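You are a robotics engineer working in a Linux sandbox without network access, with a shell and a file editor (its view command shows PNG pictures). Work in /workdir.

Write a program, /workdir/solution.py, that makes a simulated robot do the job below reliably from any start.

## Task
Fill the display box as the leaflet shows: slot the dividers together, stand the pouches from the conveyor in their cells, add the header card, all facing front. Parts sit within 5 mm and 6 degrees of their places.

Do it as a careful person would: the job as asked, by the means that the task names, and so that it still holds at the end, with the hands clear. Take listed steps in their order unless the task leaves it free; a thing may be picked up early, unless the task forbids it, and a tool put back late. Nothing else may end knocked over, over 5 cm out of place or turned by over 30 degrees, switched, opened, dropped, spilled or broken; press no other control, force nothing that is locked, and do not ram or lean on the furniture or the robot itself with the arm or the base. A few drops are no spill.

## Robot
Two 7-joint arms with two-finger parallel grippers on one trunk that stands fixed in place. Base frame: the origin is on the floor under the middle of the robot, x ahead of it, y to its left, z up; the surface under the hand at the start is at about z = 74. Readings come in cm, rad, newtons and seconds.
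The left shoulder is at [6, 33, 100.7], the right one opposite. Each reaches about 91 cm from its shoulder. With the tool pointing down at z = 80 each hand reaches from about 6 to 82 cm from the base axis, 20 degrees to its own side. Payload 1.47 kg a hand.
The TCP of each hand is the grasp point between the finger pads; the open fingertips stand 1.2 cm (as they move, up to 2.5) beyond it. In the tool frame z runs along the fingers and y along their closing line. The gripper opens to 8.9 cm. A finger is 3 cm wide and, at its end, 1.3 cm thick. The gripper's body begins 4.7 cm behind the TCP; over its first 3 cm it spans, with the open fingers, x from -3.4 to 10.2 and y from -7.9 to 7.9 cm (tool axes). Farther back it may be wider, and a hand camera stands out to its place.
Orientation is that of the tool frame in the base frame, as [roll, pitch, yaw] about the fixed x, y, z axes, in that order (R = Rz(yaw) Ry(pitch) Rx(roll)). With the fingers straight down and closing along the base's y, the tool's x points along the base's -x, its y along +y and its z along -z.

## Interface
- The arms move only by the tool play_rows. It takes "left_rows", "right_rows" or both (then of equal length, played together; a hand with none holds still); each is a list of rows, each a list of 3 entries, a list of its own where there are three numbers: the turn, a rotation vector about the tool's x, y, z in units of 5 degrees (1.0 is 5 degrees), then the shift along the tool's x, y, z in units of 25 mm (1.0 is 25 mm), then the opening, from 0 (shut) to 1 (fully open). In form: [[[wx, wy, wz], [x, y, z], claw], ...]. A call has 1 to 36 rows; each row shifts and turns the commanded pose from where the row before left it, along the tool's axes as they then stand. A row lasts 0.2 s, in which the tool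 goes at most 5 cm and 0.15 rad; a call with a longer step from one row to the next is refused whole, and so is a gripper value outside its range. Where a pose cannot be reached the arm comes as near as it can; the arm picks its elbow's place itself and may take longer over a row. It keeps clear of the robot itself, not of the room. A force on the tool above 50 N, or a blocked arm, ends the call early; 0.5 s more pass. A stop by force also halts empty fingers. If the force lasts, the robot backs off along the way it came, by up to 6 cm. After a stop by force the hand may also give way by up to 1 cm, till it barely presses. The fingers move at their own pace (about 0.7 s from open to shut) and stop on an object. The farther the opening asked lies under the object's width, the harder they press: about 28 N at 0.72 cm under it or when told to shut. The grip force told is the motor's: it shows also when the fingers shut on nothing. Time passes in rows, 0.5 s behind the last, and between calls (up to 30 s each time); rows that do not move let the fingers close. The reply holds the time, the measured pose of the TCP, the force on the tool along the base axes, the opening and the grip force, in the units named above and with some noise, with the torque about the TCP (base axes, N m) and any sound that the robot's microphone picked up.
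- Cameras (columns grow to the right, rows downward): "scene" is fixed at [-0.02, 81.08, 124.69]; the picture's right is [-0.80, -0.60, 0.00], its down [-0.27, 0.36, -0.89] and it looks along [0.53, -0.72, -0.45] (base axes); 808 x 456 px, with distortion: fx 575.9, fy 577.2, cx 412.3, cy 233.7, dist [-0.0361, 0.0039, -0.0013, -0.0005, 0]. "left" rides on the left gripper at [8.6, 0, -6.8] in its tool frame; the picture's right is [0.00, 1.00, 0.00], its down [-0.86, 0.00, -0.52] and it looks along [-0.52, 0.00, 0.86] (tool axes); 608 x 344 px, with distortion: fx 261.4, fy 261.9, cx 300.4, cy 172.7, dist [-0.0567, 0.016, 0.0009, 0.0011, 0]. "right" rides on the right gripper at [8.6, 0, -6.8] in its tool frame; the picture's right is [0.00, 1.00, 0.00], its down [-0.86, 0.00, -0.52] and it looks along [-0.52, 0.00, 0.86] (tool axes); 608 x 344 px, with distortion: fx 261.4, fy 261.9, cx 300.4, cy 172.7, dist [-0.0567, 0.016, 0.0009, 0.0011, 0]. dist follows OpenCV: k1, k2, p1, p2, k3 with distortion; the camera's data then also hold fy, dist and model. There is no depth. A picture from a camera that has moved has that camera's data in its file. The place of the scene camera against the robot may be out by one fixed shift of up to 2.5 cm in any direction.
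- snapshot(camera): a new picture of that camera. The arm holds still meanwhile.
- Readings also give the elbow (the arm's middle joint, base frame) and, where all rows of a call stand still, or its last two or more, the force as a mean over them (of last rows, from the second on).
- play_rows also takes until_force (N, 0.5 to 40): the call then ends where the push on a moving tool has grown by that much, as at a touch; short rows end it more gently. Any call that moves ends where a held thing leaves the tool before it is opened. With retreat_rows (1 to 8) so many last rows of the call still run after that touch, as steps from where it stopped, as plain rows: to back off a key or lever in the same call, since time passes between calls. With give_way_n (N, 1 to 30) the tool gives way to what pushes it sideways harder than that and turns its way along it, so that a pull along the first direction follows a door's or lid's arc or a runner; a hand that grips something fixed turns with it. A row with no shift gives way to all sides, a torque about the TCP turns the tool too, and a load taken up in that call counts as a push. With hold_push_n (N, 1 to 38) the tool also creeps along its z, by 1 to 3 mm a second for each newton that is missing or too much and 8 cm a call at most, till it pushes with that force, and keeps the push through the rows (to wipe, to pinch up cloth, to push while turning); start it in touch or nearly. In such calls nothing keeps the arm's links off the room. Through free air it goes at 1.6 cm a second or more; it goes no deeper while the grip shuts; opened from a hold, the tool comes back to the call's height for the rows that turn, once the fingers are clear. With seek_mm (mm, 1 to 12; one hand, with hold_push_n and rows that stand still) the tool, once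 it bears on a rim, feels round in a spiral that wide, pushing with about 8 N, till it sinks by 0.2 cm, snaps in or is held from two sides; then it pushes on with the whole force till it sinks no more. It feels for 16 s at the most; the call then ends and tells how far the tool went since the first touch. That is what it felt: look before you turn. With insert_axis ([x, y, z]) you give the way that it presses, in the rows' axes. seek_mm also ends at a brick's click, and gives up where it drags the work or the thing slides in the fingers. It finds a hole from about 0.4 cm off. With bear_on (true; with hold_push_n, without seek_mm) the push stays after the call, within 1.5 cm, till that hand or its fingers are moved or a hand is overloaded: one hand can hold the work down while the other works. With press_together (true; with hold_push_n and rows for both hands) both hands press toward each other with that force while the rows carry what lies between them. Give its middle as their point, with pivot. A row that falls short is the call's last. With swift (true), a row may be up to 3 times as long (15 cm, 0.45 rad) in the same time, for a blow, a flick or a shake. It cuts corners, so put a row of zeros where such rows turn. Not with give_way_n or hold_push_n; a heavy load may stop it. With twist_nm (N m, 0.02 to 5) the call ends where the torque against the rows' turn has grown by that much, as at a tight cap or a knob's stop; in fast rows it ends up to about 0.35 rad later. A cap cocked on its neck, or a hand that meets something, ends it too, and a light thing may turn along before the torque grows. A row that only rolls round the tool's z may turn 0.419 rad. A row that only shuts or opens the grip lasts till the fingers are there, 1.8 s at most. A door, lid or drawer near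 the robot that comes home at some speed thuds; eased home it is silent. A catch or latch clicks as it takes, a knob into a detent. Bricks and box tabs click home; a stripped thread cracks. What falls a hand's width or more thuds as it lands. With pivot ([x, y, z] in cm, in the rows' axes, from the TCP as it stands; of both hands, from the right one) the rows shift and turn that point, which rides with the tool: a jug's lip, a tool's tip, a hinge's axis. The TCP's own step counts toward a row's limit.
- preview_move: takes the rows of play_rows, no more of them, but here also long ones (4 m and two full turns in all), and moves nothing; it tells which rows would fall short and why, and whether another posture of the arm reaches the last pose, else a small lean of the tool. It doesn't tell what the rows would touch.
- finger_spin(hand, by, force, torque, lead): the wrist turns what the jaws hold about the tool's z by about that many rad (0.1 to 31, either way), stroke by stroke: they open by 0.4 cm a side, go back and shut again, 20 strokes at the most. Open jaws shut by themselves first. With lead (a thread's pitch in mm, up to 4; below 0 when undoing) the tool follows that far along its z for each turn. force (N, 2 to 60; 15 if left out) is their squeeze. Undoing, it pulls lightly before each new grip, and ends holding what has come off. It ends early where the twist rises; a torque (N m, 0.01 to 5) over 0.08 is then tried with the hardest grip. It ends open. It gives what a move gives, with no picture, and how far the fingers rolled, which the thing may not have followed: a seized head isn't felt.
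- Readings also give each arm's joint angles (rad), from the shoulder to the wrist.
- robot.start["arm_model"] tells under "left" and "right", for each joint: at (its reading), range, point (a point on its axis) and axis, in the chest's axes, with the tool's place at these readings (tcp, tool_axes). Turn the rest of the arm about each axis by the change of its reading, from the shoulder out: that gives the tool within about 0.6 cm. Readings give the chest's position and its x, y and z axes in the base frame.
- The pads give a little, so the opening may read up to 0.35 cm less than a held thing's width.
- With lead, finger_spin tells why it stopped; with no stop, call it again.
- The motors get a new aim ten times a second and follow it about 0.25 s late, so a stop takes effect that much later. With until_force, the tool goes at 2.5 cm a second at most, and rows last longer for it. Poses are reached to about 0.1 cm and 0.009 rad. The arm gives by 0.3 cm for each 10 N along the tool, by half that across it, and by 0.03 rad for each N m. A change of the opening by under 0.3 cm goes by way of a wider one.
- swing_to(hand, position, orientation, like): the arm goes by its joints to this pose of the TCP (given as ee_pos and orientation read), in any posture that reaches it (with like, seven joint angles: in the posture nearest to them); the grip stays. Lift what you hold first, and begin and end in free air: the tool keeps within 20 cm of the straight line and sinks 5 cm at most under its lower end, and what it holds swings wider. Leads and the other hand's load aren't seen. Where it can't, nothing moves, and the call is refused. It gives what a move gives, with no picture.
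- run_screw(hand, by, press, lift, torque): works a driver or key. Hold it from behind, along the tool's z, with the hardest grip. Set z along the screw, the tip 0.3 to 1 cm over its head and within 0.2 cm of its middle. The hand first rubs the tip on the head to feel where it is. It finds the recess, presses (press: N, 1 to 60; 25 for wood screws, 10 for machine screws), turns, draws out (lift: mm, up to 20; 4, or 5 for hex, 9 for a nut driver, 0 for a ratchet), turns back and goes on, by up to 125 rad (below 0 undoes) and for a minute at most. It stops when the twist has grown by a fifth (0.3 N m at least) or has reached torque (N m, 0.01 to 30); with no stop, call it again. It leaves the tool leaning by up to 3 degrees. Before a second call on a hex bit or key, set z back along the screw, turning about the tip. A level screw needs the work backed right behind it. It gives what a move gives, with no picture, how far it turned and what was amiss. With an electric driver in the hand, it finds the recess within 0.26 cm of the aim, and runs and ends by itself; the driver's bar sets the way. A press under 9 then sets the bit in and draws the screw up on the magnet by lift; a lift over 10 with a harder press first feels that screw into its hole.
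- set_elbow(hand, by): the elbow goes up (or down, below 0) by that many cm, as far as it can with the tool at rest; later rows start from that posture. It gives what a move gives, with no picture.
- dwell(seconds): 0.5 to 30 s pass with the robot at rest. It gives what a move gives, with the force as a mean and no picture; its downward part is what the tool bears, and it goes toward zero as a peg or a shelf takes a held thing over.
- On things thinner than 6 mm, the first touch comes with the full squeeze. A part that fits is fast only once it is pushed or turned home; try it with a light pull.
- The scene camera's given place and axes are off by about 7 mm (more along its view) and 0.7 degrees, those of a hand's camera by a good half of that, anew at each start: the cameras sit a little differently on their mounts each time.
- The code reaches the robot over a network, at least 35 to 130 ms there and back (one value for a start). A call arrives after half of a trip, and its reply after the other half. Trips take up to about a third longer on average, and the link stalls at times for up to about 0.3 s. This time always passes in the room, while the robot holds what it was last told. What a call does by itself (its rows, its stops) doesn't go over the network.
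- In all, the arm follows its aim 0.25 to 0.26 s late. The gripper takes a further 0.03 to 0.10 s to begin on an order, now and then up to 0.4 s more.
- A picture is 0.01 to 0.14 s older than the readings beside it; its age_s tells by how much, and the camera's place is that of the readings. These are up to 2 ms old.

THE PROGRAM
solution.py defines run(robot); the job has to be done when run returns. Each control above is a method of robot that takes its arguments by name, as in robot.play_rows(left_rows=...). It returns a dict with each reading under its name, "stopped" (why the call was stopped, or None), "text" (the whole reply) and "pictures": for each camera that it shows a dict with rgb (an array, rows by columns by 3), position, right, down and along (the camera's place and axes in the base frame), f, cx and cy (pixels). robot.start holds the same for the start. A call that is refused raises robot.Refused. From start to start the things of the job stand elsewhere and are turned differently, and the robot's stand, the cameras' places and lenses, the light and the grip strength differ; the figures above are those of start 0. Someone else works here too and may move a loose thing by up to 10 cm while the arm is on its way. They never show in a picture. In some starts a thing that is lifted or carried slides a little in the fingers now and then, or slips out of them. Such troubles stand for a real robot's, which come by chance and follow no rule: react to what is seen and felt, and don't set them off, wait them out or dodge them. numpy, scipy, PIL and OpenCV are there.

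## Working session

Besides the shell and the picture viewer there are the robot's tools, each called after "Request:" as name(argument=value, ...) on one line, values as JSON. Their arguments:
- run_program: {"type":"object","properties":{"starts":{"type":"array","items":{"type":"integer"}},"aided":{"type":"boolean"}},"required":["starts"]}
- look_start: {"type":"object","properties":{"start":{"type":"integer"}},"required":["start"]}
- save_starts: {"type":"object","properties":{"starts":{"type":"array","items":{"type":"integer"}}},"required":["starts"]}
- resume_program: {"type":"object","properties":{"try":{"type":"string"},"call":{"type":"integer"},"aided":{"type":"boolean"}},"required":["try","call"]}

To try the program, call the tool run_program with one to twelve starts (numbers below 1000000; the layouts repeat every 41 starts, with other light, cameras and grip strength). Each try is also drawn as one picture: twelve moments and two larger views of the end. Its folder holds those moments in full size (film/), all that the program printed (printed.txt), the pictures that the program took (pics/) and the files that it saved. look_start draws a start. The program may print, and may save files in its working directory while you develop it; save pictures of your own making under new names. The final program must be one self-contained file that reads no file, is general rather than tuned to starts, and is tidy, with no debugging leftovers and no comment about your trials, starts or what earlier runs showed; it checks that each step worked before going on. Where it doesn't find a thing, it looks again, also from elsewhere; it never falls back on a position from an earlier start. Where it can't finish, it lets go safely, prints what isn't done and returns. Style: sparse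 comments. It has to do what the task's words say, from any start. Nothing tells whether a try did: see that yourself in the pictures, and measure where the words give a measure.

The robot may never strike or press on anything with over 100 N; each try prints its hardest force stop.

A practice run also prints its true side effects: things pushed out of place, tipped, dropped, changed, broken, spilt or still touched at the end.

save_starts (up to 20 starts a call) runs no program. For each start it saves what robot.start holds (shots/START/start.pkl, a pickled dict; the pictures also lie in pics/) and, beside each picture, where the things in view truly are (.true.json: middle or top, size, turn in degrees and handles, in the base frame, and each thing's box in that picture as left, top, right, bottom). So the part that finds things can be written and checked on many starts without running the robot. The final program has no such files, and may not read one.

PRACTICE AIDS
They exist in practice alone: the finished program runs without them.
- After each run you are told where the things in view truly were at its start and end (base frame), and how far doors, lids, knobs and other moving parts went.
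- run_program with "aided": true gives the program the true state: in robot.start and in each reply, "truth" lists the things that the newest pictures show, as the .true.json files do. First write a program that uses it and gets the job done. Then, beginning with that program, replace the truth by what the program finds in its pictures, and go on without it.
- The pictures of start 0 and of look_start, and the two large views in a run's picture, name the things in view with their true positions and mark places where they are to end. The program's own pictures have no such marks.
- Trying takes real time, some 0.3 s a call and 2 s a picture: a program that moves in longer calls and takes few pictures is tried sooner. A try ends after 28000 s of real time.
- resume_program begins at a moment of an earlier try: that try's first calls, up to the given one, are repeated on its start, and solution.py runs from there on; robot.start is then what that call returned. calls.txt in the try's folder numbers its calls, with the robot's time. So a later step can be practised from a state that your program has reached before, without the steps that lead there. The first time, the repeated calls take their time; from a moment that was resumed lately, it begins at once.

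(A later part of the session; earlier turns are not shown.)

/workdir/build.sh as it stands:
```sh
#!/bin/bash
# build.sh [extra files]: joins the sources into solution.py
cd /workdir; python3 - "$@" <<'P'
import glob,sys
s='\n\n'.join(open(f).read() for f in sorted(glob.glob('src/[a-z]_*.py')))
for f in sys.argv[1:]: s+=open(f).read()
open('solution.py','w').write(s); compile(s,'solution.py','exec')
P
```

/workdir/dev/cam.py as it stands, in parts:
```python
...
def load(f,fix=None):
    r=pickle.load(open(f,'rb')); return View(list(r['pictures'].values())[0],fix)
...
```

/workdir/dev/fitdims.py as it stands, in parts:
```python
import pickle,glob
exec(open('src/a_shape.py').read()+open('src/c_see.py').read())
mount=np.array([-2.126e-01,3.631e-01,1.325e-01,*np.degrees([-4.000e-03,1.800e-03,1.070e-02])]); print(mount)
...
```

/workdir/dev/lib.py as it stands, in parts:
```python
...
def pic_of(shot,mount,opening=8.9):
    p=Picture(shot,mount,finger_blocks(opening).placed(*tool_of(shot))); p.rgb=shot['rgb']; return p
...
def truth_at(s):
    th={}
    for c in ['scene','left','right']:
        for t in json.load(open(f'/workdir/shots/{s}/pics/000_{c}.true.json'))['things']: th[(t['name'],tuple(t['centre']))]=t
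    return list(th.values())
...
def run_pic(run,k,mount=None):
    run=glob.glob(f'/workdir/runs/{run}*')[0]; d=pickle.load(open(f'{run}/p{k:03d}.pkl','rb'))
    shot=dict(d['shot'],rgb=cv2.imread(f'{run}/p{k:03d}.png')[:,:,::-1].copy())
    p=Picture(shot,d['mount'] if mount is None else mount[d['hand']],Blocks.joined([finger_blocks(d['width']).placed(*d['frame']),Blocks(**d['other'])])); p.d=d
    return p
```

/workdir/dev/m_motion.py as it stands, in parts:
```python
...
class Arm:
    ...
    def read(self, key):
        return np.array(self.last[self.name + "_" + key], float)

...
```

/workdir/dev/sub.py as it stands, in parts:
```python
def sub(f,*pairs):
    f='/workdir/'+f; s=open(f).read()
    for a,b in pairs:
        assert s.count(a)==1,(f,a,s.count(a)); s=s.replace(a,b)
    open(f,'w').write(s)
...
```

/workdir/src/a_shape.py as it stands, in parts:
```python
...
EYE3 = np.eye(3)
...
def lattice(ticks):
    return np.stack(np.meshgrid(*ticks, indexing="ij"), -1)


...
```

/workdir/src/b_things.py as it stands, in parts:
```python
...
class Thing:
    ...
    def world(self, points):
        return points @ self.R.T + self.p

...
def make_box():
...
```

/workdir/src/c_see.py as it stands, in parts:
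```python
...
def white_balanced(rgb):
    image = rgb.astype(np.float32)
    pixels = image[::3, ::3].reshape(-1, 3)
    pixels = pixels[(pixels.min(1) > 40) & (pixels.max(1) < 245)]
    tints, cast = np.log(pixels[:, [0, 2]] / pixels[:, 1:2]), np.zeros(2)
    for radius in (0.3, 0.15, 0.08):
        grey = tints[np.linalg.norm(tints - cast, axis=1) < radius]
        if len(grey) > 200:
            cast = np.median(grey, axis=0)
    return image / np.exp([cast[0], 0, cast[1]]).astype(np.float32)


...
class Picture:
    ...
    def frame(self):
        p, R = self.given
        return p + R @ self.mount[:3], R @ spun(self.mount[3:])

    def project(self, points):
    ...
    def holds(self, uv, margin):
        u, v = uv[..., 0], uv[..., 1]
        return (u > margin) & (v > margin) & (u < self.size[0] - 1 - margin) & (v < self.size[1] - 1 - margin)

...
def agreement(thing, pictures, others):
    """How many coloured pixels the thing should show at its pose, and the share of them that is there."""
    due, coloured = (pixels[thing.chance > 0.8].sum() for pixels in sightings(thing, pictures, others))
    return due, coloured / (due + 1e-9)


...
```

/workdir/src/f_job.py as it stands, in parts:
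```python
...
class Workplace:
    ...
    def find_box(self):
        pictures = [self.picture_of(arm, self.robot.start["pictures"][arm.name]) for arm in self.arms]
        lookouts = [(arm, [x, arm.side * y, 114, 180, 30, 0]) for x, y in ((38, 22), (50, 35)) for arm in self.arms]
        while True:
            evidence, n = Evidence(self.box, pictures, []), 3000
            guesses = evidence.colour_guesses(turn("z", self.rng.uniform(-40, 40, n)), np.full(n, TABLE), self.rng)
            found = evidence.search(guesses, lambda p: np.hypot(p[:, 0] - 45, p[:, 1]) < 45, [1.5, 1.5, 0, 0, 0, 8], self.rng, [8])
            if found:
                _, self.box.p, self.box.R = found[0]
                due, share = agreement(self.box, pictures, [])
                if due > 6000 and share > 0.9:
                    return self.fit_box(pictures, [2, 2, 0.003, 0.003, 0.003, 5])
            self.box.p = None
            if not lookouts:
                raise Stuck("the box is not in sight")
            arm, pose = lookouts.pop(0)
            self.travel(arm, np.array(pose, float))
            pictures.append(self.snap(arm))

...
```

```bash
cd /workdir; cat > dev/t21.py <<'E'
exec(open('/workdir/dev/data.py').read())
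run='032_start1049'; st=pickle.load(open('/workdir/shots/1049/start.pkl','rb'))
P=[pic_of(st['pictures'][h],np.zeros(6)) for h in('left','right')]+[run_pic(run,k) for k in (1,2,3,4)]
b=make_box(); b.p=np.array([37.,0,74]); b.R=EYE3; ims=[]
for p in P:
    print(np.round(agreement(b,[p],[]),2))
    uv=p.project(b.world(np.array([[0,0,.35],[2,4,.35],[-2,-4,.35]]))); 
    if p.holds(uv,1).all(): print([p.image[int(v),int(u)].round() for u,v in uv])
    im=np.clip(p.image[:,:,::-1],0,255).astype(np.uint8).copy(); im[p.mask[0]>.5]=(im[p.mask[0]>.5]*[.3,1,.3]).astype(np.uint8); ims.append(im)
cv2.imwrite('/tmp/m.png',np.vstack([np.hstack(ims[k:k+2]) for k in (0,2,4)]))
E
python3 dev/t21.py; cat dev/data.py | head -20
```

```text
[13272.57     0.99]
[array([181., 147., 118.], dtype=float32), array([179., 146., 118.], dtype=float32), array([179., 144., 117.], dtype=float32)]
[12983.16     0.55]
[array([268., 255., 218.], dtype=float32), array([268., 255., 219.], dtype=float32), array([268., 255., 222.], dtype=float32)]
[9323.37    0.99]
[array([195., 158., 129.], dtype=float32), array([194., 157., 129.], dtype=float32), array([194., 157., 129.], dtype=float32)]
[9223.      0.71]
[array([265., 246., 205.], dtype=float32), array([266., 244., 202.], dtype=float32), array([266., 254., 214.], dtype=float32)]
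[3584.47    0.98]
[array([156., 126., 102.], dtype=float32), array([156., 125., 103.], dtype=float32), array([154., 125., 101.], dtype=float32)]
[3088.76    0.44]
[array([263., 255., 245.], dtype=float32), array([264., 255., 246.], dtype=float32), array([264., 255., 253.], dtype=float32)]
exec(open('/workdir/dev/lib.py').read())
import functools
@functools.lru_cache(None)
def run_dir(run): return glob.glob(f'/workdir/runs/{run}*')[0]
def npics(run): return len(glob.glob(run_dir(run)+'/p[0-9]*.pkl'))
def true_world(p):
    """believed things, moved to the truth where the truth lists them"""
    W,F=world_of(p.d); T=p.d['truth'] or []
    for t in W: t.true=False
    for t in W[6:]:
        if t.p is None: continue
        c=[u for u in T if u['name']=='mini pouch' and np.linalg.norm(t.p-u['centre'])<1.2 and u['tilt']==0 and abs(t.p[2]-u['centre'][2])<.3]
        if c: t.p=np.array(c[0]['centre'])-[0,0,.05*(c[0]['centre'][2]==79.9)]; t.R=turn('z',c[0]['yaw']+90); t.true=True
    return W,F
def aimed(p,W):
    """pouches near the picture's middle, with the cosine of the view to their face"""
    eye=p.frame()[0]; out=[]
    for t in W[6:]:
        if t.true and p.holds(p.project(t.world(t.hull)),2).all() and np.linalg.norm(eye-t.p)<40: out.append(t)
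    return out
```

View /tmp/m.png

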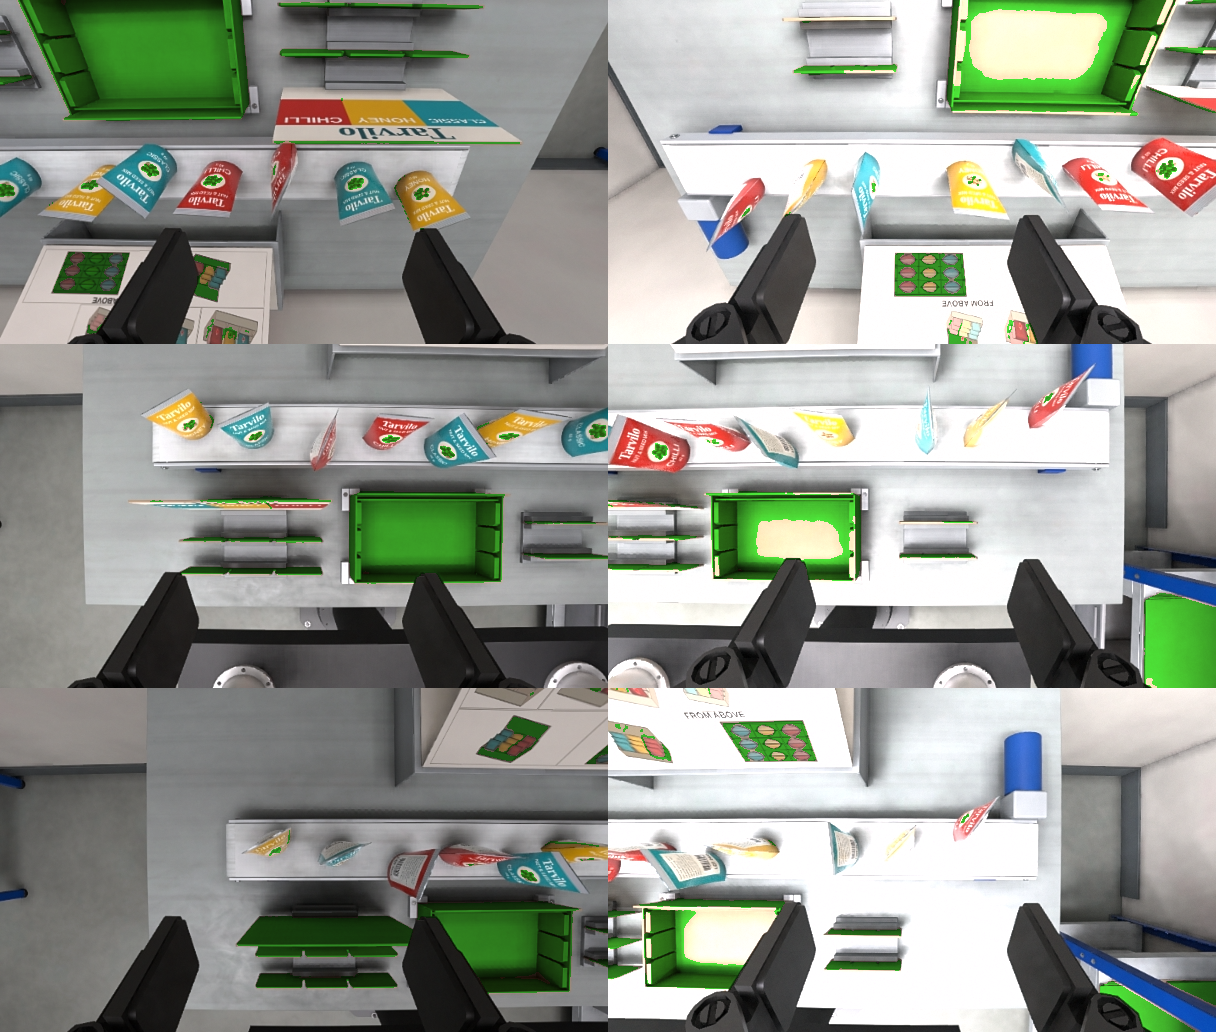

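Request:
save_starts(starts=[2000,2001,2002,2003,2004,2005,2006,2007,2008,2009,2010,2011,2012,2013,2014,2015,2016,2017,2018,2019])

```text
shots/2000: start.pkl, pics/000_scene.true.json, pics/000_right.true.json, pics/000_left.true.json
shots/2001: start.pkl, pics/000_scene.true.json, pics/000_right.true.json, pics/000_left.true.json
shots/2002: start.pkl, pics/000_scene.true.json, pics/000_right.true.json, pics/000_left.true.json
shots/2003: start.pkl, pics/000_scene.true.json, pics/000_right.true.json, pics/000_left.true.json
shots/2004: start.pkl, pics/000_scene.true.json, pics/000_right.true.json, pics/000_left.true.json
shots/2005: start.pkl, pics/000_scene.true.json, pics/000_right.true.json, pics/000_left.true.json
shots/2006: start.pkl, pics/000_scene.true.json, pics/000_right.true.json, pics/000_left.true.json
shots/2007: start.pkl, pics/000_scene.true.json, pics/000_right.true.json, pics/000_left.true.json
shots/2008: start.pkl, pics/000_scene.true.json, pics/000_right.true.json, pics/000_left.true.json
shots/2009: start.pkl, pics/000_scene.true.json, pics/000_right.true.json, pics/000_left.true.json
shots/2010: start.pkl, pics/000_scene.true.json, pics/000_right.true.json, pics/000_left.true.json
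shots/2011: start.pkl, pics/000_scene.true.json, pics/000_right.true.json, pics/000_left.true.json
shots/2012: start.pkl, pics/000_scene.true.json, pics/000_right.true.json, pics/000_left.true.json
shots/2013: start.pkl, pics/000_scene.true.json, pics/000_right.true.json, pics/000_left.true.json
shots/2014: start.pkl, pics/000_scene.true.json, pics/000_right.true.json, pics/000_left.true.json
shots/2015: start.pkl, pics/000_scene.true.json, pics/000_right.true.json, pics/000_left.true.json
shots/2016: start.pkl, pics/000_scene.true.json, pics/000_right.true.json, pics/000_left.true.json
shots/2017: start.pkl, pics/000_scene.true.json, pics/000_right.true.json, pics/000_left.true.json
shots/2018: start.pkl, pics/000_scene.true.json, pics/000_right.true.json, pics/000_left.true.json
shots/2019: start.pkl, pics/000_scene.true.json, pics/000_right.true.json, pics/000_left.true.json
```

Request:
save_starts(starts=[2020,2021,2022,2023,2024,2025,2026,2027,2028,2029,2030,2031,2032,2033,2034,2035,2036,2037,2038,2039])

```text
shots/2020: start.pkl, pics/000_scene.true.json, pics/000_right.true.json, pics/000_left.true.json
shots/2021: start.pkl, pics/000_scene.true.json, pics/000_right.true.json, pics/000_left.true.json
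shots/2022: start.pkl, pics/000_scene.true.json, pics/000_right.true.json, pics/000_left.true.json
shots/2023: start.pkl, pics/000_scene.true.json, pics/000_right.true.json, pics/000_left.true.json
shots/2024: start.pkl, pics/000_scene.true.json, pics/000_right.true.json, pics/000_left.true.json
shots/2025: start.pkl, pics/000_scene.true.json, pics/000_right.true.json, pics/000_left.true.json
shots/2026: start.pkl, pics/000_scene.true.json, pics/000_right.true.json, pics/000_left.true.json
shots/2027: start.pkl, pics/000_scene.true.json, pics/000_right.true.json, pics/000_left.true.json
shots/2028: start.pkl, pics/000_scene.true.json, pics/000_right.true.json, pics/000_left.true.json
shots/2029: start.pkl, pics/000_scene.true.json, pics/000_right.true.json, pics/000_left.true.json
shots/2030: start.pkl, pics/000_scene.true.json, pics/000_right.true.json, pics/000_left.true.json
shots/2031: start.pkl, pics/000_scene.true.json, pics/000_right.true.json, pics/000_left.true.json
shots/2032: start.pkl, pics/000_scene.true.json, pics/000_right.true.json, pics/000_left.true.json
shots/2033: start.pkl, pics/000_scene.true.json, pics/000_right.true.json, pics/000_left.true.json
shots/2034: start.pkl, pics/000_scene.true.json, pics/000_right.true.json, pics/000_left.true.json
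shots/2035: start.pkl, pics/000_scene.true.json, pics/000_right.true.json, pics/000_left.true.json
shots/2036: start.pkl, pics/000_scene.true.json, pics/000_right.true.json, pics/000_left.true.json
shots/2037: start.pkl, pics/000_scene.true.json, pics/000_right.true.json, pics/000_left.true.json
shots/2038: start.pkl, pics/000_scene.true.json, pics/000_right.true.json, pics/000_left.true.json
shots/2039: start.pkl, pics/000_scene.true.json, pics/000_right.true.json, pics/000_left.true.json
```

Request:
save_starts(starts=[2040,2041,2042,2043,2044,2045,2046,2047,2048,2049,2050,2051,2052,2053,2054,2055,2056,2057,2058,2059])

```text
shots/2040: start.pkl, pics/000_scene.true.json, pics/000_right.true.json, pics/000_left.true.json
shots/2041: start.pkl, pics/000_scene.true.json, pics/000_right.true.json, pics/000_left.true.json
shots/2042: start.pkl, pics/000_scene.true.json, pics/000_right.true.json, pics/000_left.true.json
shots/2043: start.pkl, pics/000_scene.true.json, pics/000_right.true.json, pics/000_left.true.json
shots/2044: start.pkl, pics/000_scene.true.json, pics/000_right.true.json, pics/000_left.true.json
shots/2045: start.pkl, pics/000_scene.true.json, pics/000_right.true.json, pics/000_left.true.json
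shots/2046: start.pkl, pics/000_scene.true.json, pics/000_right.true.json, pics/000_left.true.json
shots/2047: start.pkl, pics/000_scene.true.json, pics/000_right.true.json, pics/000_left.true.json
shots/2048: start.pkl, pics/000_scene.true.json, pics/000_right.true.json, pics/000_left.true.json
shots/2049: start.pkl, pics/000_scene.true.json, pics/000_right.true.json, pics/000_left.true.json
shots/2050: start.pkl, pics/000_scene.true.json, pics/000_right.true.json, pics/000_left.true.json
shots/2051: start.pkl, pics/000_scene.true.json, pics/000_right.true.json, pics/000_left.true.json
shots/2052: start.pkl, pics/000_scene.true.json, pics/000_right.true.json, pics/000_left.true.json
shots/2053: start.pkl, pics/000_scene.true.json, pics/000_right.true.json, pics/000_left.true.json
shots/2054: start.pkl, pics/000_scene.true.json, pics/000_right.true.json, pics/000_left.true.json
shots/2055: start.pkl, pics/000_scene.true.json, pics/000_right.true.json, pics/000_left.true.json
shots/2056: start.pkl, pics/000_scene.true.json, pics/000_right.true.json, pics/000_left.true.json
shots/2057: start.pkl, pics/000_scene.true.json, pics/000_right.true.json, pics/000_left.true.json
shots/2058: start.pkl, pics/000_scene.true.json, pics/000_right.true.json, pics/000_left.true.json
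shots/2059: start.pkl, pics/000_scene.true.json, pics/000_right.true.json, pics/000_left.true.json
```

Request:
save_starts(starts=[2060,2061,2062,2063,2064,2065,2066,2067,2068,2069,2070,2071,2072,2073,2074,2075,2076,2077,2078,2079])

```text
shots/2060: start.pkl, pics/000_scene.true.json, pics/000_right.true.json, pics/000_left.true.json
shots/2061: start.pkl, pics/000_scene.true.json, pics/000_right.true.json, pics/000_left.true.json
shots/2062: start.pkl, pics/000_scene.true.json, pics/000_right.true.json, pics/000_left.true.json
shots/2063: start.pkl, pics/000_scene.true.json, pics/000_right.true.json, pics/000_left.true.json
shots/2064: start.pkl, pics/000_scene.true.json, pics/000_right.true.json, pics/000_left.true.json
shots/2065: start.pkl, pics/000_scene.true.json, pics/000_right.true.json, pics/000_left.true.json
shots/2066: start.pkl, pics/000_scene.true.json, pics/000_right.true.json, pics/000_left.true.json
shots/2067: start.pkl, pics/000_scene.true.json, pics/000_right.true.json, pics/000_left.true.json
shots/2068: start.pkl, pics/000_scene.true.json, pics/000_right.true.json, pics/000_left.true.json
shots/2069: start.pkl, pics/000_scene.true.json, pics/000_right.true.json, pics/000_left.true.json
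shots/2070: start.pkl, pics/000_scene.true.json, pics/000_right.true.json, pics/000_left.true.json
shots/2071: start.pkl, pics/000_scene.true.json, pics/000_right.true.json, pics/000_left.true.json
shots/2072: start.pkl, pics/000_scene.true.json, pics/000_right.true.json, pics/000_left.true.json
shots/2073: start.pkl, pics/000_scene.true.json, pics/000_right.true.json, pics/000_left.true.json
shots/2074: start.pkl, pics/000_scene.true.json, pics/000_right.true.json, pics/000_left.true.json
shots/2075: start.pkl, pics/000_scene.true.json, pics/000_right.true.json, pics/000_left.true.json
shots/2076: start.pkl, pics/000_scene.true.json, pics/000_right.true.json, pics/000_left.true.json
shots/2077: start.pkl, pics/000_scene.true.json, pics/000_right.true.json, pics/000_left.true.json
shots/2078: start.pkl, pics/000_scene.true.json, pics/000_right.true.json, pics/000_left.true.json
shots/2079: start.pkl, pics/000_scene.true.json, pics/000_right.true.json, pics/000_left.true.json
```

Request:
save_starts(starts=[2080,2081,2082,2083,2084,2085,2086,2087,2088,2089,2090,2091,2092,2093,2094,2095,2096,2097,2098,2099])

```text
shots/2080: start.pkl, pics/000_scene.true.json, pics/000_right.true.json, pics/000_left.true.json
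shots/2081: start.pkl, pics/000_scene.true.json, pics/000_right.true.json, pics/000_left.true.json
shots/2082: start.pkl, pics/000_scene.true.json, pics/000_right.true.json, pics/000_left.true.json
shots/2083: start.pkl, pics/000_scene.true.json, pics/000_right.true.json, pics/000_left.true.json
shots/2084: start.pkl, pics/000_scene.true.json, pics/000_right.true.json, pics/000_left.true.json
shots/2085: start.pkl, pics/000_scene.true.json, pics/000_right.true.json, pics/000_left.true.json
shots/2086: start.pkl, pics/000_scene.true.json, pics/000_right.true.json, pics/000_left.true.json
shots/2087: start.pkl, pics/000_scene.true.json, pics/000_right.true.json, pics/000_left.true.json
shots/2088: start.pkl, pics/000_scene.true.json, pics/000_right.true.json, pics/000_left.true.json
shots/2089: start.pkl, pics/000_scene.true.json, pics/000_right.true.json, pics/000_left.true.json
shots/2090: start.pkl, pics/000_scene.true.json, pics/000_right.true.json, pics/000_left.true.json
shots/2091: start.pkl, pics/000_scene.true.json, pics/000_right.true.json, pics/000_left.true.json
shots/2092: start.pkl, pics/000_scene.true.json, pics/000_right.true.json, pics/000_left.true.json
shots/2093: start.pkl, pics/000_scene.true.json, pics/000_right.true.json, pics/000_left.true.json
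shots/2094: start.pkl, pics/000_scene.true.json, pics/000_right.true.json, pics/000_left.true.json
shots/2095: start.pkl, pics/000_scene.true.json, pics/000_right.true.json, pics/000_left.true.json
shots/2096: start.pkl, pics/000_scene.true.json, pics/000_right.true.json, pics/000_left.true.json
shots/2097: start.pkl, pics/000_scene.true.json, pics/000_right.true.json, pics/000_left.true.json
shots/2098: start.pkl, pics/000_scene.true.json, pics/000_right.true.json, pics/000_left.true.json
shots/2099: start.pkl, pics/000_scene.true.json, pics/000_right.true.json, pics/000_left.true.json
```

Request:
save_starts(starts=[2100,2101,2102,2103,2104,2105,2106,2107,2108,2109,2110,2111,2112,2113,2114,2115,2116,2117,2118,2119])

```text
shots/2100: start.pkl, pics/000_scene.true.json, pics/000_right.true.json, pics/000_left.true.json
shots/2101: start.pkl, pics/000_scene.true.json, pics/000_right.true.json, pics/000_left.true.json
shots/2102: start.pkl, pics/000_scene.true.json, pics/000_right.true.json, pics/000_left.true.json
shots/2103: start.pkl, pics/000_scene.true.json, pics/000_right.true.json, pics/000_left.true.json
shots/2104: start.pkl, pics/000_scene.true.json, pics/000_right.true.json, pics/000_left.true.json
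shots/2105: start.pkl, pics/000_scene.true.json, pics/000_right.true.json, pics/000_left.true.json
shots/2106: start.pkl, pics/000_scene.true.json, pics/000_right.true.json, pics/000_left.true.json
shots/2107: start.pkl, pics/000_scene.true.json, pics/000_right.true.json, pics/000_left.true.json
shots/2108: start.pkl, pics/000_scene.true.json, pics/000_right.true.json, pics/000_left.true.json
shots/2109: start.pkl, pics/000_scene.true.json, pics/000_right.true.json, pics/000_left.true.json
shots/2110: start.pkl, pics/000_scene.true.json, pics/000_right.true.json, pics/000_left.true.json
shots/2111: start.pkl, pics/000_scene.true.json, pics/000_right.true.json, pics/000_left.true.json
shots/2112: start.pkl, pics/000_scene.true.json, pics/000_right.true.json, pics/000_left.true.json
shots/2113: start.pkl, pics/000_scene.true.json, pics/000_right.true.json, pics/000_left.true.json
shots/2114: start.pkl, pics/000_scene.true.json, pics/000_right.true.json, pics/000_left.true.json
shots/2115: start.pkl, pics/000_scene.true.json, pics/000_right.true.json, pics/000_left.true.json
shots/2116: start.pkl, pics/000_scene.true.json, pics/000_right.true.json, pics/000_left.true.json
shots/2117: start.pkl, pics/000_scene.true.json, pics/000_right.true.json, pics/000_left.true.json
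shots/2118: start.pkl, pics/000_scene.true.json, pics/000_right.true.json, pics/000_left.true.json
shots/2119: start.pkl, pics/000_scene.true.json, pics/000_right.true.json, pics/000_left.true.json
```

```bash
cd /workdir; cat > dev/t22.py <<'E'
exec(open('/workdir/dev/data.py').read())
rows=[]
for s in sorted(map(int,os.listdir('/workdir/shots'))):
    st=pickle.load(open(f'/workdir/shots/{s}/start.pkl','rb')); T=truth_at(s); bx=[u for u in T if u['name']=='display box']
    if not bx: continue
    b=make_box(); b.p=np.array(bx[0]['centre'])-[.4,0,3.7]; b.R=EYE3
    for h in('left','right'):
        p=pic_of(st['pictures'][h],np.zeros(6)); due,sh=agreement(b,[p],[])
        uv=p.project(b.world(lattice([np.linspace(-4,4,7),np.linspace(-8,8,9),[.35]]).reshape(-1,3))); uv=uv[p.holds(uv,1)].astype(int)
        eye=p.frame()[0]
        c=np.median(p.rgb[uv[:,1],uv[:,0]],0) if len(uv)>15 else np.full(3,np.nan)
        g=p.rgb.astype(np.float32).mean(2); noise=np.median(np.abs(cv2.Laplacian(g,-1)))
        cast=np.nanmedian((p.rgb/np.maximum(p.image,1e-3)).reshape(-1,3),0)
        rows.append([s,h=='right',due,sh,*c,np.median(g),(p.rgb.max(2)>=253).mean(),noise,cast[0],cast[2]])
r=np.array(rows); np.save('/tmp/expo.npy',r); np.set_printoptions(precision=2,linewidth=150)
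print(len(r)); print('pct',np.nanpercentile(r[:,3:],[0,1,5,25,50,75,95,99,100],axis=0).round(2),sep='\n')
ok=r[r[:,2]>2000]
print(ok[np.argsort(ok[:,3])[:14]]); print(r[np.argsort(-r[:,8])[:10]]); print(r[np.argsort(r[:,7])[:8]]); print(r[np.argsort(-r[:,9])[:4]])
E
python3 dev/t22.py
```

```text
322
pct
[[  0.    90.5   69.    48.5   83.67   0.     2.33   0.84   0.89]
 [  0.59 120.4  102.18  77.18  93.4    0.     2.33   0.87   0.9 ]
 [  0.96 130.   108.45  85.    99.37   0.     2.67   0.9    0.92]
 [  0.98 148.12 124.    96.   110.08   0.     2.67   0.94   0.95]
 [  1.   159.   134.   104.   118.     0.     3.     0.96   0.98]
 [  1.   174.75 145.75 115.38 128.67   0.     3.     0.98   1.01]
 [  1.   191.55 165.   134.55 147.32   0.01   3.33   1.02   1.05]
 [  1.   218.82 178.   149.64 162.83   0.05   3.93   1.05   1.06]
 [  1.   255.   254.   213.   214.     0.26   4.33   1.09   1.08]]
[[ 1049.       1.   12983.16     0.55   255.     254.     213.     209.33     0.26     4.33     0.95     1.  ]
 [   39.       1.   19856.04     0.93   159.     131.      98.     113.33     0.       3.       0.98     0.93]
 [ 2033.       1.   15688.08     0.94   159.5    132.     106.5    112.33     0.       2.67     0.99     1.  ]
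 [   27.       1.   20259.64     0.94   141.     116.      92.     109.       0.       2.67     0.97     0.98]
 [   25.       1.   11833.77     0.94   162.     134.5    102.5    115.33     0.       2.67     0.98     0.95]
 [ 2003.       1.   10277.74     0.94   186.     156.     129.     138.       0.01     3.33     0.97     1.01]
 [ 2092.       1.   14377.45     0.95   168.     150.     122.     139.       0.       3.       0.9      1.  ]
 [ 2069.       1.   11320.28     0.95   190.     154.     116.     140.       0.       3.33     1.01     0.94]
 [ 2024.       0.   10470.59     0.95   165.     137.     106.     115.       0.       3.       0.97     0.96]
 [ 2067.       0.   11959.24     0.96   132.     104.      76.      94.       0.       3.       1.       0.92]
 [ 2015.       0.   10483.91     0.96   132.     116.      98.     110.       0.       2.67     0.89     1.06]
 [ 2072.       1.   16209.51     0.96   157.     128.      97.     110.33     0.       2.67     1.       0.95]
 [ 2094.       0.   13688.39     0.96   152.     122.      88.     123.33     0.       3.       1.       0.93]
 [ 2097.       0.   11221.42     0.96   140.     116.      89.     103.33     0.       2.67     0.95     0.95]]
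[[ 1049.       1.   12983.16     0.55   255.     254.     213.     209.33     0.26     4.33     0.95     1.  ]
 [   24.       0.   15337.65     1.     251.     219.     183.     214.       0.23     4.       0.93     1.01]
 [   18.       1.    8691.59     0.97   219.     178.     139.     153.67     0.06     3.33     1.       0.94]
 [ 2047.       0.   15356.9      1.     189.     177.     150.     165.67     0.06     4.       0.87     1.05]
 [   31.       1.   11555.55     0.99   229.     189.     151.     163.67     0.04     3.       0.99     0.96]
 [ 2035.       0.   11087.02     1.     206.     170.5    133.     159.67     0.04     3.33     0.98     0.97]
 [ 2061.       1.   13816.71     1.     182.     143.     104.     134.33     0.03     3.33     1.03     0.92]
 [ 2117.       0.    1701.73     1.     124.5    106.5     84.     130.67     0.02     2.67     0.91     0.99]
 [ 2003.       0.   10420.58     1.     166.     146.     123.     129.67     0.01     2.67     0.91     1.05]
 [ 2037.       0.   12309.03     0.97   184.     165.     137.     143.       0.01     3.33     0.89     1.03]]
[[ 2078.       1.     390.25     1.        nan      nan      nan    83.67     0.       2.33     0.96     0.99]
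 [ 2102.       0.    1604.67     0.96    90.5     69.      48.5     84.       0.       2.33     1.03     0.92]
 [ 2025.       0.   18894.4      0.99   116.     100.      81.      86.33     0.       3.       0.91     1.01]
 [   26.       1.   11370.68     0.98   129.     104.      79.      93.33     0.       2.67     0.98     0.95]
 [ 2110.       1.   10243.83     0.99   140.     108.      82.      93.67     0.       2.67     1.04     0.94]
 [ 2067.       0.   11959.24     0.96   132.     104.      76.      94.       0.       3.       1.       0.92]
 [ 2010.       1.   12597.51     0.98   132.     107.      79.      95.33     0.       2.67     0.97     0.93]
 [ 2015.       1.   13743.2      0.98   126.     110.      94.      95.67     0.       2.67     0.91     1.06]]
[[ 1049.       1.   12983.16     0.55   255.     254.     213.     209.33     0.26     4.33     0.95     1.  ]
 [ 2047.       0.   15356.9      1.     189.     177.     150.     165.67     0.06     4.       0.87     1.05]
 [ 2084.       0.   14570.52     1.     184.5    151.     114.     135.33     0.       4.       0.99     0.94]
 [   24.       0.   15337.65     1.     251.     219.     183.     214.       0.23     4.       0.93     1.01]]
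```

```bash
cd /workdir; cat dev/sub.py; python3 - <<'E'
exec(open('/workdir/dev/sub.py').read())
sub('c_see.py','''    return image / np.exp([cast[0], 0, cast[1]]).astype(np.float32)
''','''    red, green, blue = cv2.split(image / np.exp([cast[0], 0, cast[1]]).astype(np.float32))
    glare = (rgb[..., 0] > 250) & (rgb[..., 2] < 245) & (blue > 0.75 * green)  # bright card's red is cut off
    return cv2.merge([np.where(glare, np.maximum(red, 2 * green - blue), red), green, blue])
''')
sub('f_job.py','''                due, share = agreement(self.box, pictures, [])
                if due > 6000 and share > 0.9:
''','''                due, share = np.transpose([agreement(self.box, [picture], []) for picture in pictures])
                if due @ (share > 0.9) > max(6000, 0.45 * due.sum()):
''')
E
python3 dev/t21.py | grep -v array; cat src/d_arm.py src/e_plan.py
```

```text
def sub(f,*pairs):
    f='/workdir/'+f; s=open(f).read()
    for a,b in pairs:
        assert s.count(a)==1,(f,a,s.count(a)); s=s.replace(a,b)
    open(f,'w').write(s)
def cut(f,a,b,new=''):
    f='/workdir/'+f; s=open(f).read(); i=s.index(a); j=s.index(b,i) if b else len(s); open(f,'w').write(s[:i]+new+s[j:])
[13272.57     0.99]
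[12983.16     0.55]
[9323.37    0.99]
[9223.      0.71]
[3584.47    0.98]
[3088.76    0.44]
# A pose is [x, y, z, yaw, tilt, lean]: fingers down, turned by yaw, tilted about the closing line, leant across it.
def attitude(poses):
    poses = np.asarray(poses, float)
    angles = np.stack([poses[..., -3], -poses[..., -1], 180 + poses[..., -2]], -1)
    return Rot.from_euler("ZXY", angles.reshape(-1, 3), degrees=True).as_matrix().reshape(angles.shape + (3,))


def raised(pose, height):
    return pose + [0, 0, height, 0, 0, 0]


def backed(pose, distance):
    return np.concatenate([pose[..., :3] - attitude(pose)[..., 2] * distance, pose[..., 3:]], -1)


def between(a, b, step, spin):
    """Poses from a, not included, to b."""
    n = int(max(1, np.ceil(np.linalg.norm(b[:3] - a[:3]) / step), np.ceil(np.abs(b[3:] - a[3:]).sum() / spin)))
    return a + (b - a) * np.arange(1, n + 1)[:, None] / n


class Arm:
    def __init__(self, robot, name):
        self.robot, self.name, self.last = robot, name, robot.start
        self.side = 1 if name == "left" else -1
        self.opening, self.mount = FULL_OPEN, np.zeros(6)
        self.load, self.hold, self.held_width, self.release = None, None, 0, FULL_OPEN
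        model = robot.start["arm_model"][name]
        shoulder, elbow, wrist = (np.array(model["point"][k]) for k in (0, 3, 5))
        hand, along = model["tcp"] - wrist, unit(np.array(model["tool_axes"][2]))
        self.shoulder = shoulder + robot.start["chest position"]
        self.upper, self.fore = np.linalg.norm(elbow - shoulder), np.linalg.norm(wrist - elbow)
        self.crank = np.arccos(abs(unit(wrist - elbow) @ model["axis"][4]))
        self.hand_length, self.hand_offset = hand @ along, np.linalg.norm(np.cross(hand, along))
        p, R = self.frame()
        self.camera = (robot.start["pictures"][name]["position"] - p) @ R
        self.rest = np.array([36, self.side * 56, 110, 180 + self.side * 30, 0, 0], float)
        self.aim_here()

    def read(self, key):
        return np.array(self.last[f"{self.name}_{key}"], float)

    def roll(self):
        return self.side * np.degrees(self.read("joint angles")[6])

    def frame(self):
        return self.read("ee_pos"), Rot.from_euler("xyz", self.read("orientation")).as_matrix()

    def bearing(self, p):
        return np.degrees(np.arctan2(p[..., 1] - self.shoulder[1], p[..., 0] - self.shoulder[0]))

    def poses(self, p, R, near=None):
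        """As poses, with the yaw that the wrist's range allows, or the one nearest to near."""
        yaw, tilt, lean = np.degrees([np.arctan2(-R[..., 0, 1], R[..., 1, 1]), np.arctan2(R[..., 2, 0], -R[..., 2, 2]),
                                      -np.arcsin(np.clip(R[..., 2, 1], -1, 1))])
        near = self.bearing(p) + 180 if near is None else near
        return np.concatenate([p, np.stack([near + wrap(yaw - near), tilt, lean], -1)], -1)

    def measured(self):
        return self.poses(*self.frame(), self.aim[3])

    def aim_here(self):
        self.aim = self.poses(*self.frame())
        self.aim[3] += 360 * np.round((self.roll() - self.posture(self.aim)[1]) / 360)

    def posture(self, poses):
        """With the elbow up: the reach left over, the wrist's roll and its bend."""
        def dot(a, b):
            return (a * b).sum(-1, keepdims=True)

        R = attitude(poses)
        x, z = R[..., 0], R[..., 2]
        forearm = base = poses[..., :3] - self.hand_length * z - self.shoulder
        for _ in range(3):
            out = unit(forearm - z * dot(forearm, z))
            line = base - self.hand_offset * out
            span, line = np.sqrt(dot(line, line)), unit(line)
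            cosine = (span ** 2 + self.fore ** 2 - self.upper ** 2) / (2 * span * self.fore)
            dip = np.arccos(np.clip(cosine, -1, 1)) + self.crank
            forearm = np.cos(dip) * line - np.sin(dip) * unit(UP - line * line[..., 2:])
        roll = np.degrees(np.arctan2(dot(np.cross(x, out), z), dot(x, out)))[..., 0]
        level = poses[..., 3] - 180 - self.bearing(poses)
        bend = np.degrees(np.arccos(np.clip(dot(forearm, z), -1, 1)))[..., 0]
        return self.upper + self.fore - span[..., 0], level + wrap(roll - level), bend

    def strain(self, poses):
        """Below 0 where the arm can take the pose; below -3 where it does so with ease."""
        spare, roll, bend = self.posture(poses)
        ahead = np.minimum(poses[..., 0], backed(poses, self.hand_length)[..., 0] + 6)
        return np.max([1.5 - spare, spare - 47.5, 22.5 - ahead, (np.abs(roll) - 160) / 6, (15 - bend) / 4, (bend - 150) / 6], axis=0)

    def effort(self, poses, rise=3):
        """How hard the arm finds it to work at these poses and to draw back or up from them; inf where it can't."""
        strain = self.strain(np.array([poses, backed(poses, 4), raised(poses, rise)]))
        down = -attitude(poses)[..., 2, 2]
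        return np.where((strain.max(0) < 0) & (down > 0.25), 0.5 * np.maximum(strain + 3, 0).sum(0) + 2 * (1 - down), np.inf)

    def play(self, poses, **options):
        """One call. Steers by what was measured; false if it was stopped or fell short."""
        rows = []
        for a, b in zip([self.aim, *poses], poses):
            R = attitude(a)
            rows.append([(Rot.from_matrix(R.T @ attitude(b)).as_rotvec(degrees=True) / 5).tolist(),
                         ((b - a)[:3] @ R / 2.5).tolist(), self.opening / FULL_OPEN])
        self.last = self.robot.play_rows(**{f"{self.name}_rows": rows}, **options)
        off = self.measured() - poses[-1]
        off[3] = wrap(off[3])
        arrived = not self.last["stopped"] and np.abs(off[:3]).max() < 0.9 and np.abs(off[3:]).max() < 2.5
        if arrived:
            self.aim = poses[-1] + 0.6 * off
        else:
            self.aim_here()
        return arrived

    def move(self, *goals, step=4.0, spin=8.0, **options):
        """Along straight legs, with still rows at each corner."""
        poses = [pose for a, b in zip([self.aim, *goals], goals) for pose in (*between(a, b, step, spin), b, b)][:-2]
        return all(self.play(poses[i:i + 36], **options) and not self.has_lost() for i in range(0, len(poses), 36))

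    def settle(self, goal, within=0.08):
        for _ in range(3):
            off = np.abs(self.measured() - goal)
            if off[:3].max() < within and off[3:].max() < within * 4:
                break
            self.move(goal)

    def is_wound(self):
        """Whether the shoulder has drifted into a twisted posture that cramps the arm."""
        return abs(self.read("joint angles")[2]) > 1.2

    def unwind(self):
        like = np.radians([-self.side * self.bearing(self.aim), -17, 0, 115, 0, 86, self.side * self.posture(self.aim)[1]])
        with contextlib.suppress(self.robot.Refused):
            self.last = self.robot.swing_to(hand=self.name, position=self.read("ee_pos").tolist(),
                                            orientation=self.read("orientation").tolist(), like=like.tolist())
        self.aim_here()

    def grip(self, opening):
        self.opening = opening
        self.play([self.aim])
        return float(self.read("width"))

    def is_pinching(self):
        return self.held_width < 0.8

    def has_lost(self):
        return self.load is not None and (self.read("width") < max(0.1, self.held_width - 1.5)
                                          or "left the tool" in str(self.last["stopped"]))

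    def solid(self):
        p, R = self.frame()
        wrist, elbow = p - self.hand_length * R[:, 2], self.read("elbow")
        axes = np.linalg.svd([elbow - wrist])[2].T
        forearm = Blocks.spanning((-self.fore / 2 - 6, self.fore / 2 + 6, -7, 7, -7, 7)).placed((wrist + elbow) / 2, axes)
        return Blocks.joined([hand_blocks(float(self.read("width"))).placed(p, R), forearm])
MARGIN = 1.3


def clearance(blocks, poses, obstacles):
    poses = np.reshape(poses, (-1, 6))
    return blocks.room(poses[:, :3], attitude(poses), obstacles)


class Router:
    """Free ways for the hand's blocks from start to end. toll(points) makes some places dearer."""

    def __init__(self, arm, start, end, blocks, obstacles, toll=None):
        self.arm, self.ends, self.blocks, self.obstacles = arm, np.array([start, end]), blocks, obstacles
        self.room = clearance(blocks, self.ends, obstacles)
        self.strain = max(0, arm.strain(self.ends).max() + 0.3)
        self.toll = toll or (lambda points: np.ones(points.shape[:-1]))
        self.grace = 0

    def allows(self, poses, gaps):
        """Within the grace distance of an end that is itself tight, the way may be as tight."""
        away = np.linalg.norm(poses[..., None, :3] - self.ends[:, :3], axis=-1)
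        needed = self.room - 0.1 + np.clip(0.3 - self.room, 0, 0.3 * away) + 0.2 * np.maximum(away - self.grace, 0)
        ok = gaps >= np.minimum(needed.min(-1), MARGIN)
        if ok.any():
            ok[ok] = self.arm.strain(poses[ok]) <= self.strain
        return ok

    def is_free(self, a, b):
        poses = between(a, b, 1.2, 5)
        return self.allows(poses, clearance(self.blocks, poses, self.obstacles)).all()

    def free_points(self, ticks, angles):
        points = lattice(ticks)
        gaps = self.blocks.placed(np.zeros(3), attitude(angles)).gap_field(self.obstacles, ticks)
        return self.allows(np.concatenate([points, np.broadcast_to(angles, points.shape)], -1), gaps)

    def cheapest(self, spare):
        """Through a grid: at the first attitude, then turning on the spot, then at the last one."""
        low, high = self.ends[:, :3].min(0) - [spare + 4, spare, 0], self.ends[:, :3].max(0) + [spare / 2, spare, spare + 4]
        ticks = [np.union1d(np.arange(low[k] + 0.01, high[k], 1.7), self.ends[:, k]) for k in range(3)]
        points = lattice(ticks)
        free = np.array([self.free_points(ticks, end[3:]) for end in self.ends])
        nodes = np.full(free.shape, -1)
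        nodes[free] = np.arange(free.sum())
        poses = np.concatenate([np.c_[points[f], np.tile(end[3:], (f.sum(), 1))] for f, end in zip(free, self.ends)])
        turning = free[:, ::2, ::2, ::2].all(0)
        for pose in between(np.r_[0, 0, 0, self.ends[0, 3:]], np.r_[0, 0, 0, self.ends[1, 3:]], 1, 15)[:-1]:
            turning &= self.free_points([t[::2] for t in ticks], pose[3:])
        links = [nodes[:, ::2, ::2, ::2][:, turning]]
        for step in list(itertools.product((-1, 0, 1), repeat=3))[:13]:
            pair = np.array([nodes[(..., *(slice(max(s * d, 0), min(s * d, 0) or None) for d in step))] for s in (1, -1)])
            links.append(pair[:, (pair >= 0).all(0)])
        a, b = np.concatenate(links, 1)
        costs = np.linalg.norm(poses[a, :3] - poses[b, :3], axis=1) * self.toll(poses[:, :3])[a] + 1e-3
        first, node = (nodes[(e, *(np.searchsorted(ticks[k], self.ends[e, k]) for k in range(3)))] for e in (0, 1))
        before = dijkstra(coo_matrix((costs, (a, b)), (len(poses),) * 2), False, first, return_predecessors=True)[1]
        path = []
        while node >= 0:
            path.insert(0, node)
            node = before[node]
        return poses[path] if path[:1] == [first] else None

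    def price(self, poses):
        return np.linalg.norm(np.diff(poses[:, :3], axis=0), axis=1) @ self.toll(poses[1:, :3])

    def corners(self):
        """The way as a few straight legs, or None."""
        level = [raised(end, self.ends[:, 2].max() + 0.8 - end[2]) for end in self.ends]
        for self.grace, way in itertools.product((2.5, 9), (self.ends, [self.ends[0], *level, self.ends[1]])):
            if all(map(self.is_free, way, way[1:])):
                return list(way[1:])
        for self.grace, spare in ((2.5, 9), (9, 9), (9, 22)):
            path = self.cheapest(spare)
            if path is not None:
                break
        else:
            return None
        corners, i = [], 0
        while i < len(path) - 1:
            i = next((j for j in range(len(path) - 1, i + 1, -1)
                      if self.price(np.vstack([path[i], between(path[i], path[j], 1.7, 360)])) < 1.1 * self.price(path[i:j + 1]) + 1
                      and self.is_free(path[i], path[j])), i + 1)
            corners.append(path[i])
        return corners


def viewpoints(arm, thing, distances, obstacles, screens, unlike, rng):
    """Poses from which the arm's camera shows the thing well, and not as the pictures in unlike do: (merit, pose)."""
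    n = 700
    R = attitude(np.c_[rng.uniform(0, 360, n), rng.uniform(-28, 30, n), np.zeros(n)])
    sight = unit(np.c_[np.full(n, -0.35), rng.uniform(-0.7, 0.7, n), np.ones(n)]) * rng.uniform(*distances, (n, 1))
    poses = arm.poses(thing.p - (R @ (arm.camera + sight)[..., None])[..., 0], R)
    poses = poses[(arm.strain(poses) < -0.5) & (arm.posture(poses)[0] < 40)]
    if len(poses):
        poses = poses[clearance(hand_blocks(FULL_OPEN), poses, obstacles) > MARGIN + 0.3]
    if not len(poses):
        return []
    R = attitude(poses)
    eyes = poses[:, :3] + R @ arm.camera
    k = rng.permutation(len(thing.point))[:48]
    rays = thing.world(thing.point[k]) - eyes[:, None]
    distance, rays = np.linalg.norm(rays, axis=2), unit(rays)
    q = rays @ R
    framed = (q[..., 0] < -0.02 * q[..., 2]) & (q[..., 0] > -0.78 * q[..., 2]) & (np.abs(q[..., 1]) < q[..., 2] - 0.4 * q[..., 0])
    shown = framed & (screens.hit(eyes[:, None], rays) > distance - 0.9)
    size = shown * thing.area[k] * np.maximum(-(rays * (thing.normal[k] @ thing.R.T)).sum(2), 0) / distance
    merit = np.log(size.sum(1) + 1e-3) + 4 * framed.mean(1) - 0.15 * np.maximum(arm.strain(poses) + 3, 0)
    merit -= 0.01 * np.linalg.norm(poses[:, :3] - arm.aim[:3], axis=1) + 0.002 * np.abs(poses[:, 3:] - arm.aim[3:]).sum(1)
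    for picture in unlike:
        merit -= 2 * np.exp(-(1 - unit(eyes - thing.p) @ unit(picture.frame()[0] - thing.p)) / 0.15)
    return [(merit[k], poses[k]) for k in np.argsort(-merit)[:5]]


class Grasps:
    """Ways to grip a part, from rows of (the tool's pose in the part's frame as it comes, the same once it holds, cost).

    width: what the fingers then hold. openings: those to come with. plunge: how much deeper to go, till the fingertips touch.
    """

    def __init__(self, rows, width, openings, plunge=0.0):
        self.p, self.R, self.held_p, self.held_R, self.cost = map(np.array, zip(*((*a, *b, cost) for a, b, cost in rows)))
        self.width, self.openings, self.plunge = width, openings, plunge

    def __getitem__(self, k):
        some = copy.copy(self)
        some.p, some.R, some.held_p, some.held_R, some.cost = (a[k] for a in (self.p, self.R, self.held_p, self.held_R, self.cost))
        return some

    def frames(self, p, R):
        return p + (R @ self.p[..., None])[..., 0], R @ self.R

    def poses(self, arm, p, R):
        return arm.poses(*self.frames(p, R))

    def opening(self, p, R, obstacles, margin=0.2):
        """For each, the widest opening with which the hand can come to the part there; 0 if there is none."""
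        p, R = self.frames(p, R)
        widest = np.zeros(len(p))
        left = np.flatnonzero(hand_blocks(self.width).room(p, R, obstacles) > margin - 0.18)
        for width in sorted(self.openings, reverse=True):
            k = left[widest[left] == 0]
            for back in (0, 2, 4):
                k = k[hand_blocks(width).room(p[k] - back * R[k, :, 2], R[k], obstacles) > margin]
            widest[k] = width
        return widest


def pinch(point, inward, tilt, yaw, depth, skew=0):
    """The tool's pose with its fingers on both faces, that deep over the edge at point, as it comes and once it holds.

    inward is an angle from down. Fingers that come askew to the faces swing the part into line as they lift it.
    """
    edge = turn("x", inward)
    half = (depth - np.sin(np.radians(abs(tilt)))) / 2
    frames = [edge @ turn("y", angle) @ attitude([yaw, tilt, 0]) for angle in (skew, 0)]
    return [(point - edge @ UP * half + R[:, 2] * (half / np.cos(np.radians(tilt)) - finger_tip(0)), R) for R in frames]


@functools.lru_cache(None)
def top_pinches(kind):
    """The grasps with which a part goes into its place."""
    pouch, half = kind == "pouch", make_part(kind).half
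    sides = (0, -1.7, 1.7) if pouch else np.arange(-2, 3) * ROW_PITCH
    rows = [(*pinch(np.array([0, y, half[2]]), 0, tilt, yaw, depth), 0.05 * abs(tilt) + 2 * bool(y) + 0.1 * abs(y) + 3 - depth)
            for y, tilt, yaw, depth in itertools.product(sides, range(-35, 36, 5), (90, 270), (1.55,) if pouch else (3.2, 1.9))
            if abs(y) < half[1] - 1.5]
    return Grasps(rows, 0.3, (3.5, 2.2) if pouch else (2.0, 1.4))


def edge_pinches(thing, skew, depths, openings):
    """The fingers on both faces: anywhere round a card's edge, or on a pouch's seal."""
    _, y, z = thing.half
    if thing.kind == "pouch":
        spots = [((0, s * y, z + 0.1), -90 * s) for s in (-1, 1)] + [((0, s * (y - 0.6), z), 0) for s in (-1, 1)]
    else:
        spots = [((0, u, s * z), 90 - 90 * s) for s in (-1, 1) for u in np.linspace(0.8 - y, y - 0.8, int(1.6 * y))]
        spots += [((0, s * y, v), -90 * s) for s in (-1, 1) for v in np.linspace(0.8 - z, z - 0.8, int(z))]
    tilts = range(-30, 31, 15) if skew else range(-60, 61, 15)
    rows = [(*pinch(np.array(point), inward, tilt, yaw, depth, angle), 0.03 * abs(tilt) + 0.1 * np.linalg.norm(point) + 3 - depth + skew / 15)
            for (point, inward), tilt, yaw, depth, angle in itertools.product(spots, tilts, (90, 270), depths, {skew, -skew})]
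    return Grasps(rows, 0.3, openings)


def clamps(width, closing, spots, depths, openings, plunge=0.0):
    """The fingers on two opposite sides of a part that is that wide along its closing axis, from all round."""
    base = {"x": turn("z", 90), "y": EYE3, "z": turn("x", 90)}[closing]
    rows = []
    for spot, depth, flip, angle in itertools.product(spots, depths, (0, 180), range(0, 360, 15)):
        R = base @ turn("y", angle) @ turn("z", flip)
        pose = spot + R[:, 2] * (depth - finger_tip(width)), R
        if not plunge or abs(R[0, 2]) > (0.99 if depth < 0.5 else 0.7):
            rows.append((pose, pose, 3 - depth + 0.1 * np.linalg.norm(spot)))
    return Grasps(rows, width, openings, plunge)


@functools.lru_cache(None)
def rescue_grasps(kind):
    """Sets of grasps for a part that has fallen."""
    thing = make_part(kind)
    if kind == "pouch":
        sets = [edge_pinches(thing, 0, (1.7,), (3.5, 2.2, 1.4)), edge_pinches(thing, 25, (1.7,), (3.5, 2.4)),
                clamps(4.7, "y", [z * UP for z in (-3, -1, 1)], (0.5, 0.9, 1.8), (FULL_OPEN, 7.8)),
                clamps(3.2, "x", [-3.2 * UP], (0.4, 1.5), (5.5, 4.4))]
    else:
        sets = [edge_pinches(thing, 0, (3, 1.7, 0.55), (3.5, 2.2, 1.4)), edge_pinches(thing, 17, (2,), (3.5, 2.0)),
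                edge_pinches(thing, 32, (2,), (3.5, 2.5)), edge_pinches(thing, 47, (2.4,), (4.2, 3.3))]
    if "divider" in kind:
        spots = [y * EYE3[1] for y in np.linspace(1 - thing.half[1], thing.half[1] - 1, 11)]
        sets.append(clamps(2 * thing.half[2], "z", spots, (-0.35, 0.3, 1.2), (6.8, 6.2), 0.8))
    return [grasps[wrist_blocks(grasps.width).room(grasps.p, grasps.R, thing.blocks) > 0.3] for grasps in sets]Traceback (most recent call last):
  File "<stdin>", line 2, in <module>
  File "<string>", line 2, in sub
FileNotFoundError: [Errno 2] No such file or directory: '/workdir/c_see.py'
```

```bash
cd /workdir; python3 - <<'E'
exec(open('/workdir/dev/sub.py').read())
sub('src/c_see.py',('''    return image / np.exp([cast[0], 0, cast[1]]).astype(np.float32)
''','''    red, green, blue = cv2.split(image / np.exp([cast[0], 0, cast[1]]).astype(np.float32))
    glare = (rgb[..., 0] > 250) & (rgb[..., 2] < 245) & (blue > 0.75 * green)  # bright card's red is cut off
    return cv2.merge([np.where(glare, np.maximum(red, 2 * green - blue), red), green, blue])
'''))
sub('src/f_job.py',('''                due, share = agreement(self.box, pictures, [])
                if due > 6000 and share > 0.9:
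''','''                due, share = np.transpose([agreement(self.box, [picture], []) for picture in pictures])
                if due @ (share > 0.9) > max(6000, 0.45 * due.sum()):
'''))
E
python3 dev/t21.py | grep -v array; ./build.sh dev/hook.py
```

```text
[13272.57     0.99]
[12983.16     0.99]
[9323.37    0.99]
[9223.      0.99]
[3584.47    0.98]
[3088.76    0.7 ]
```

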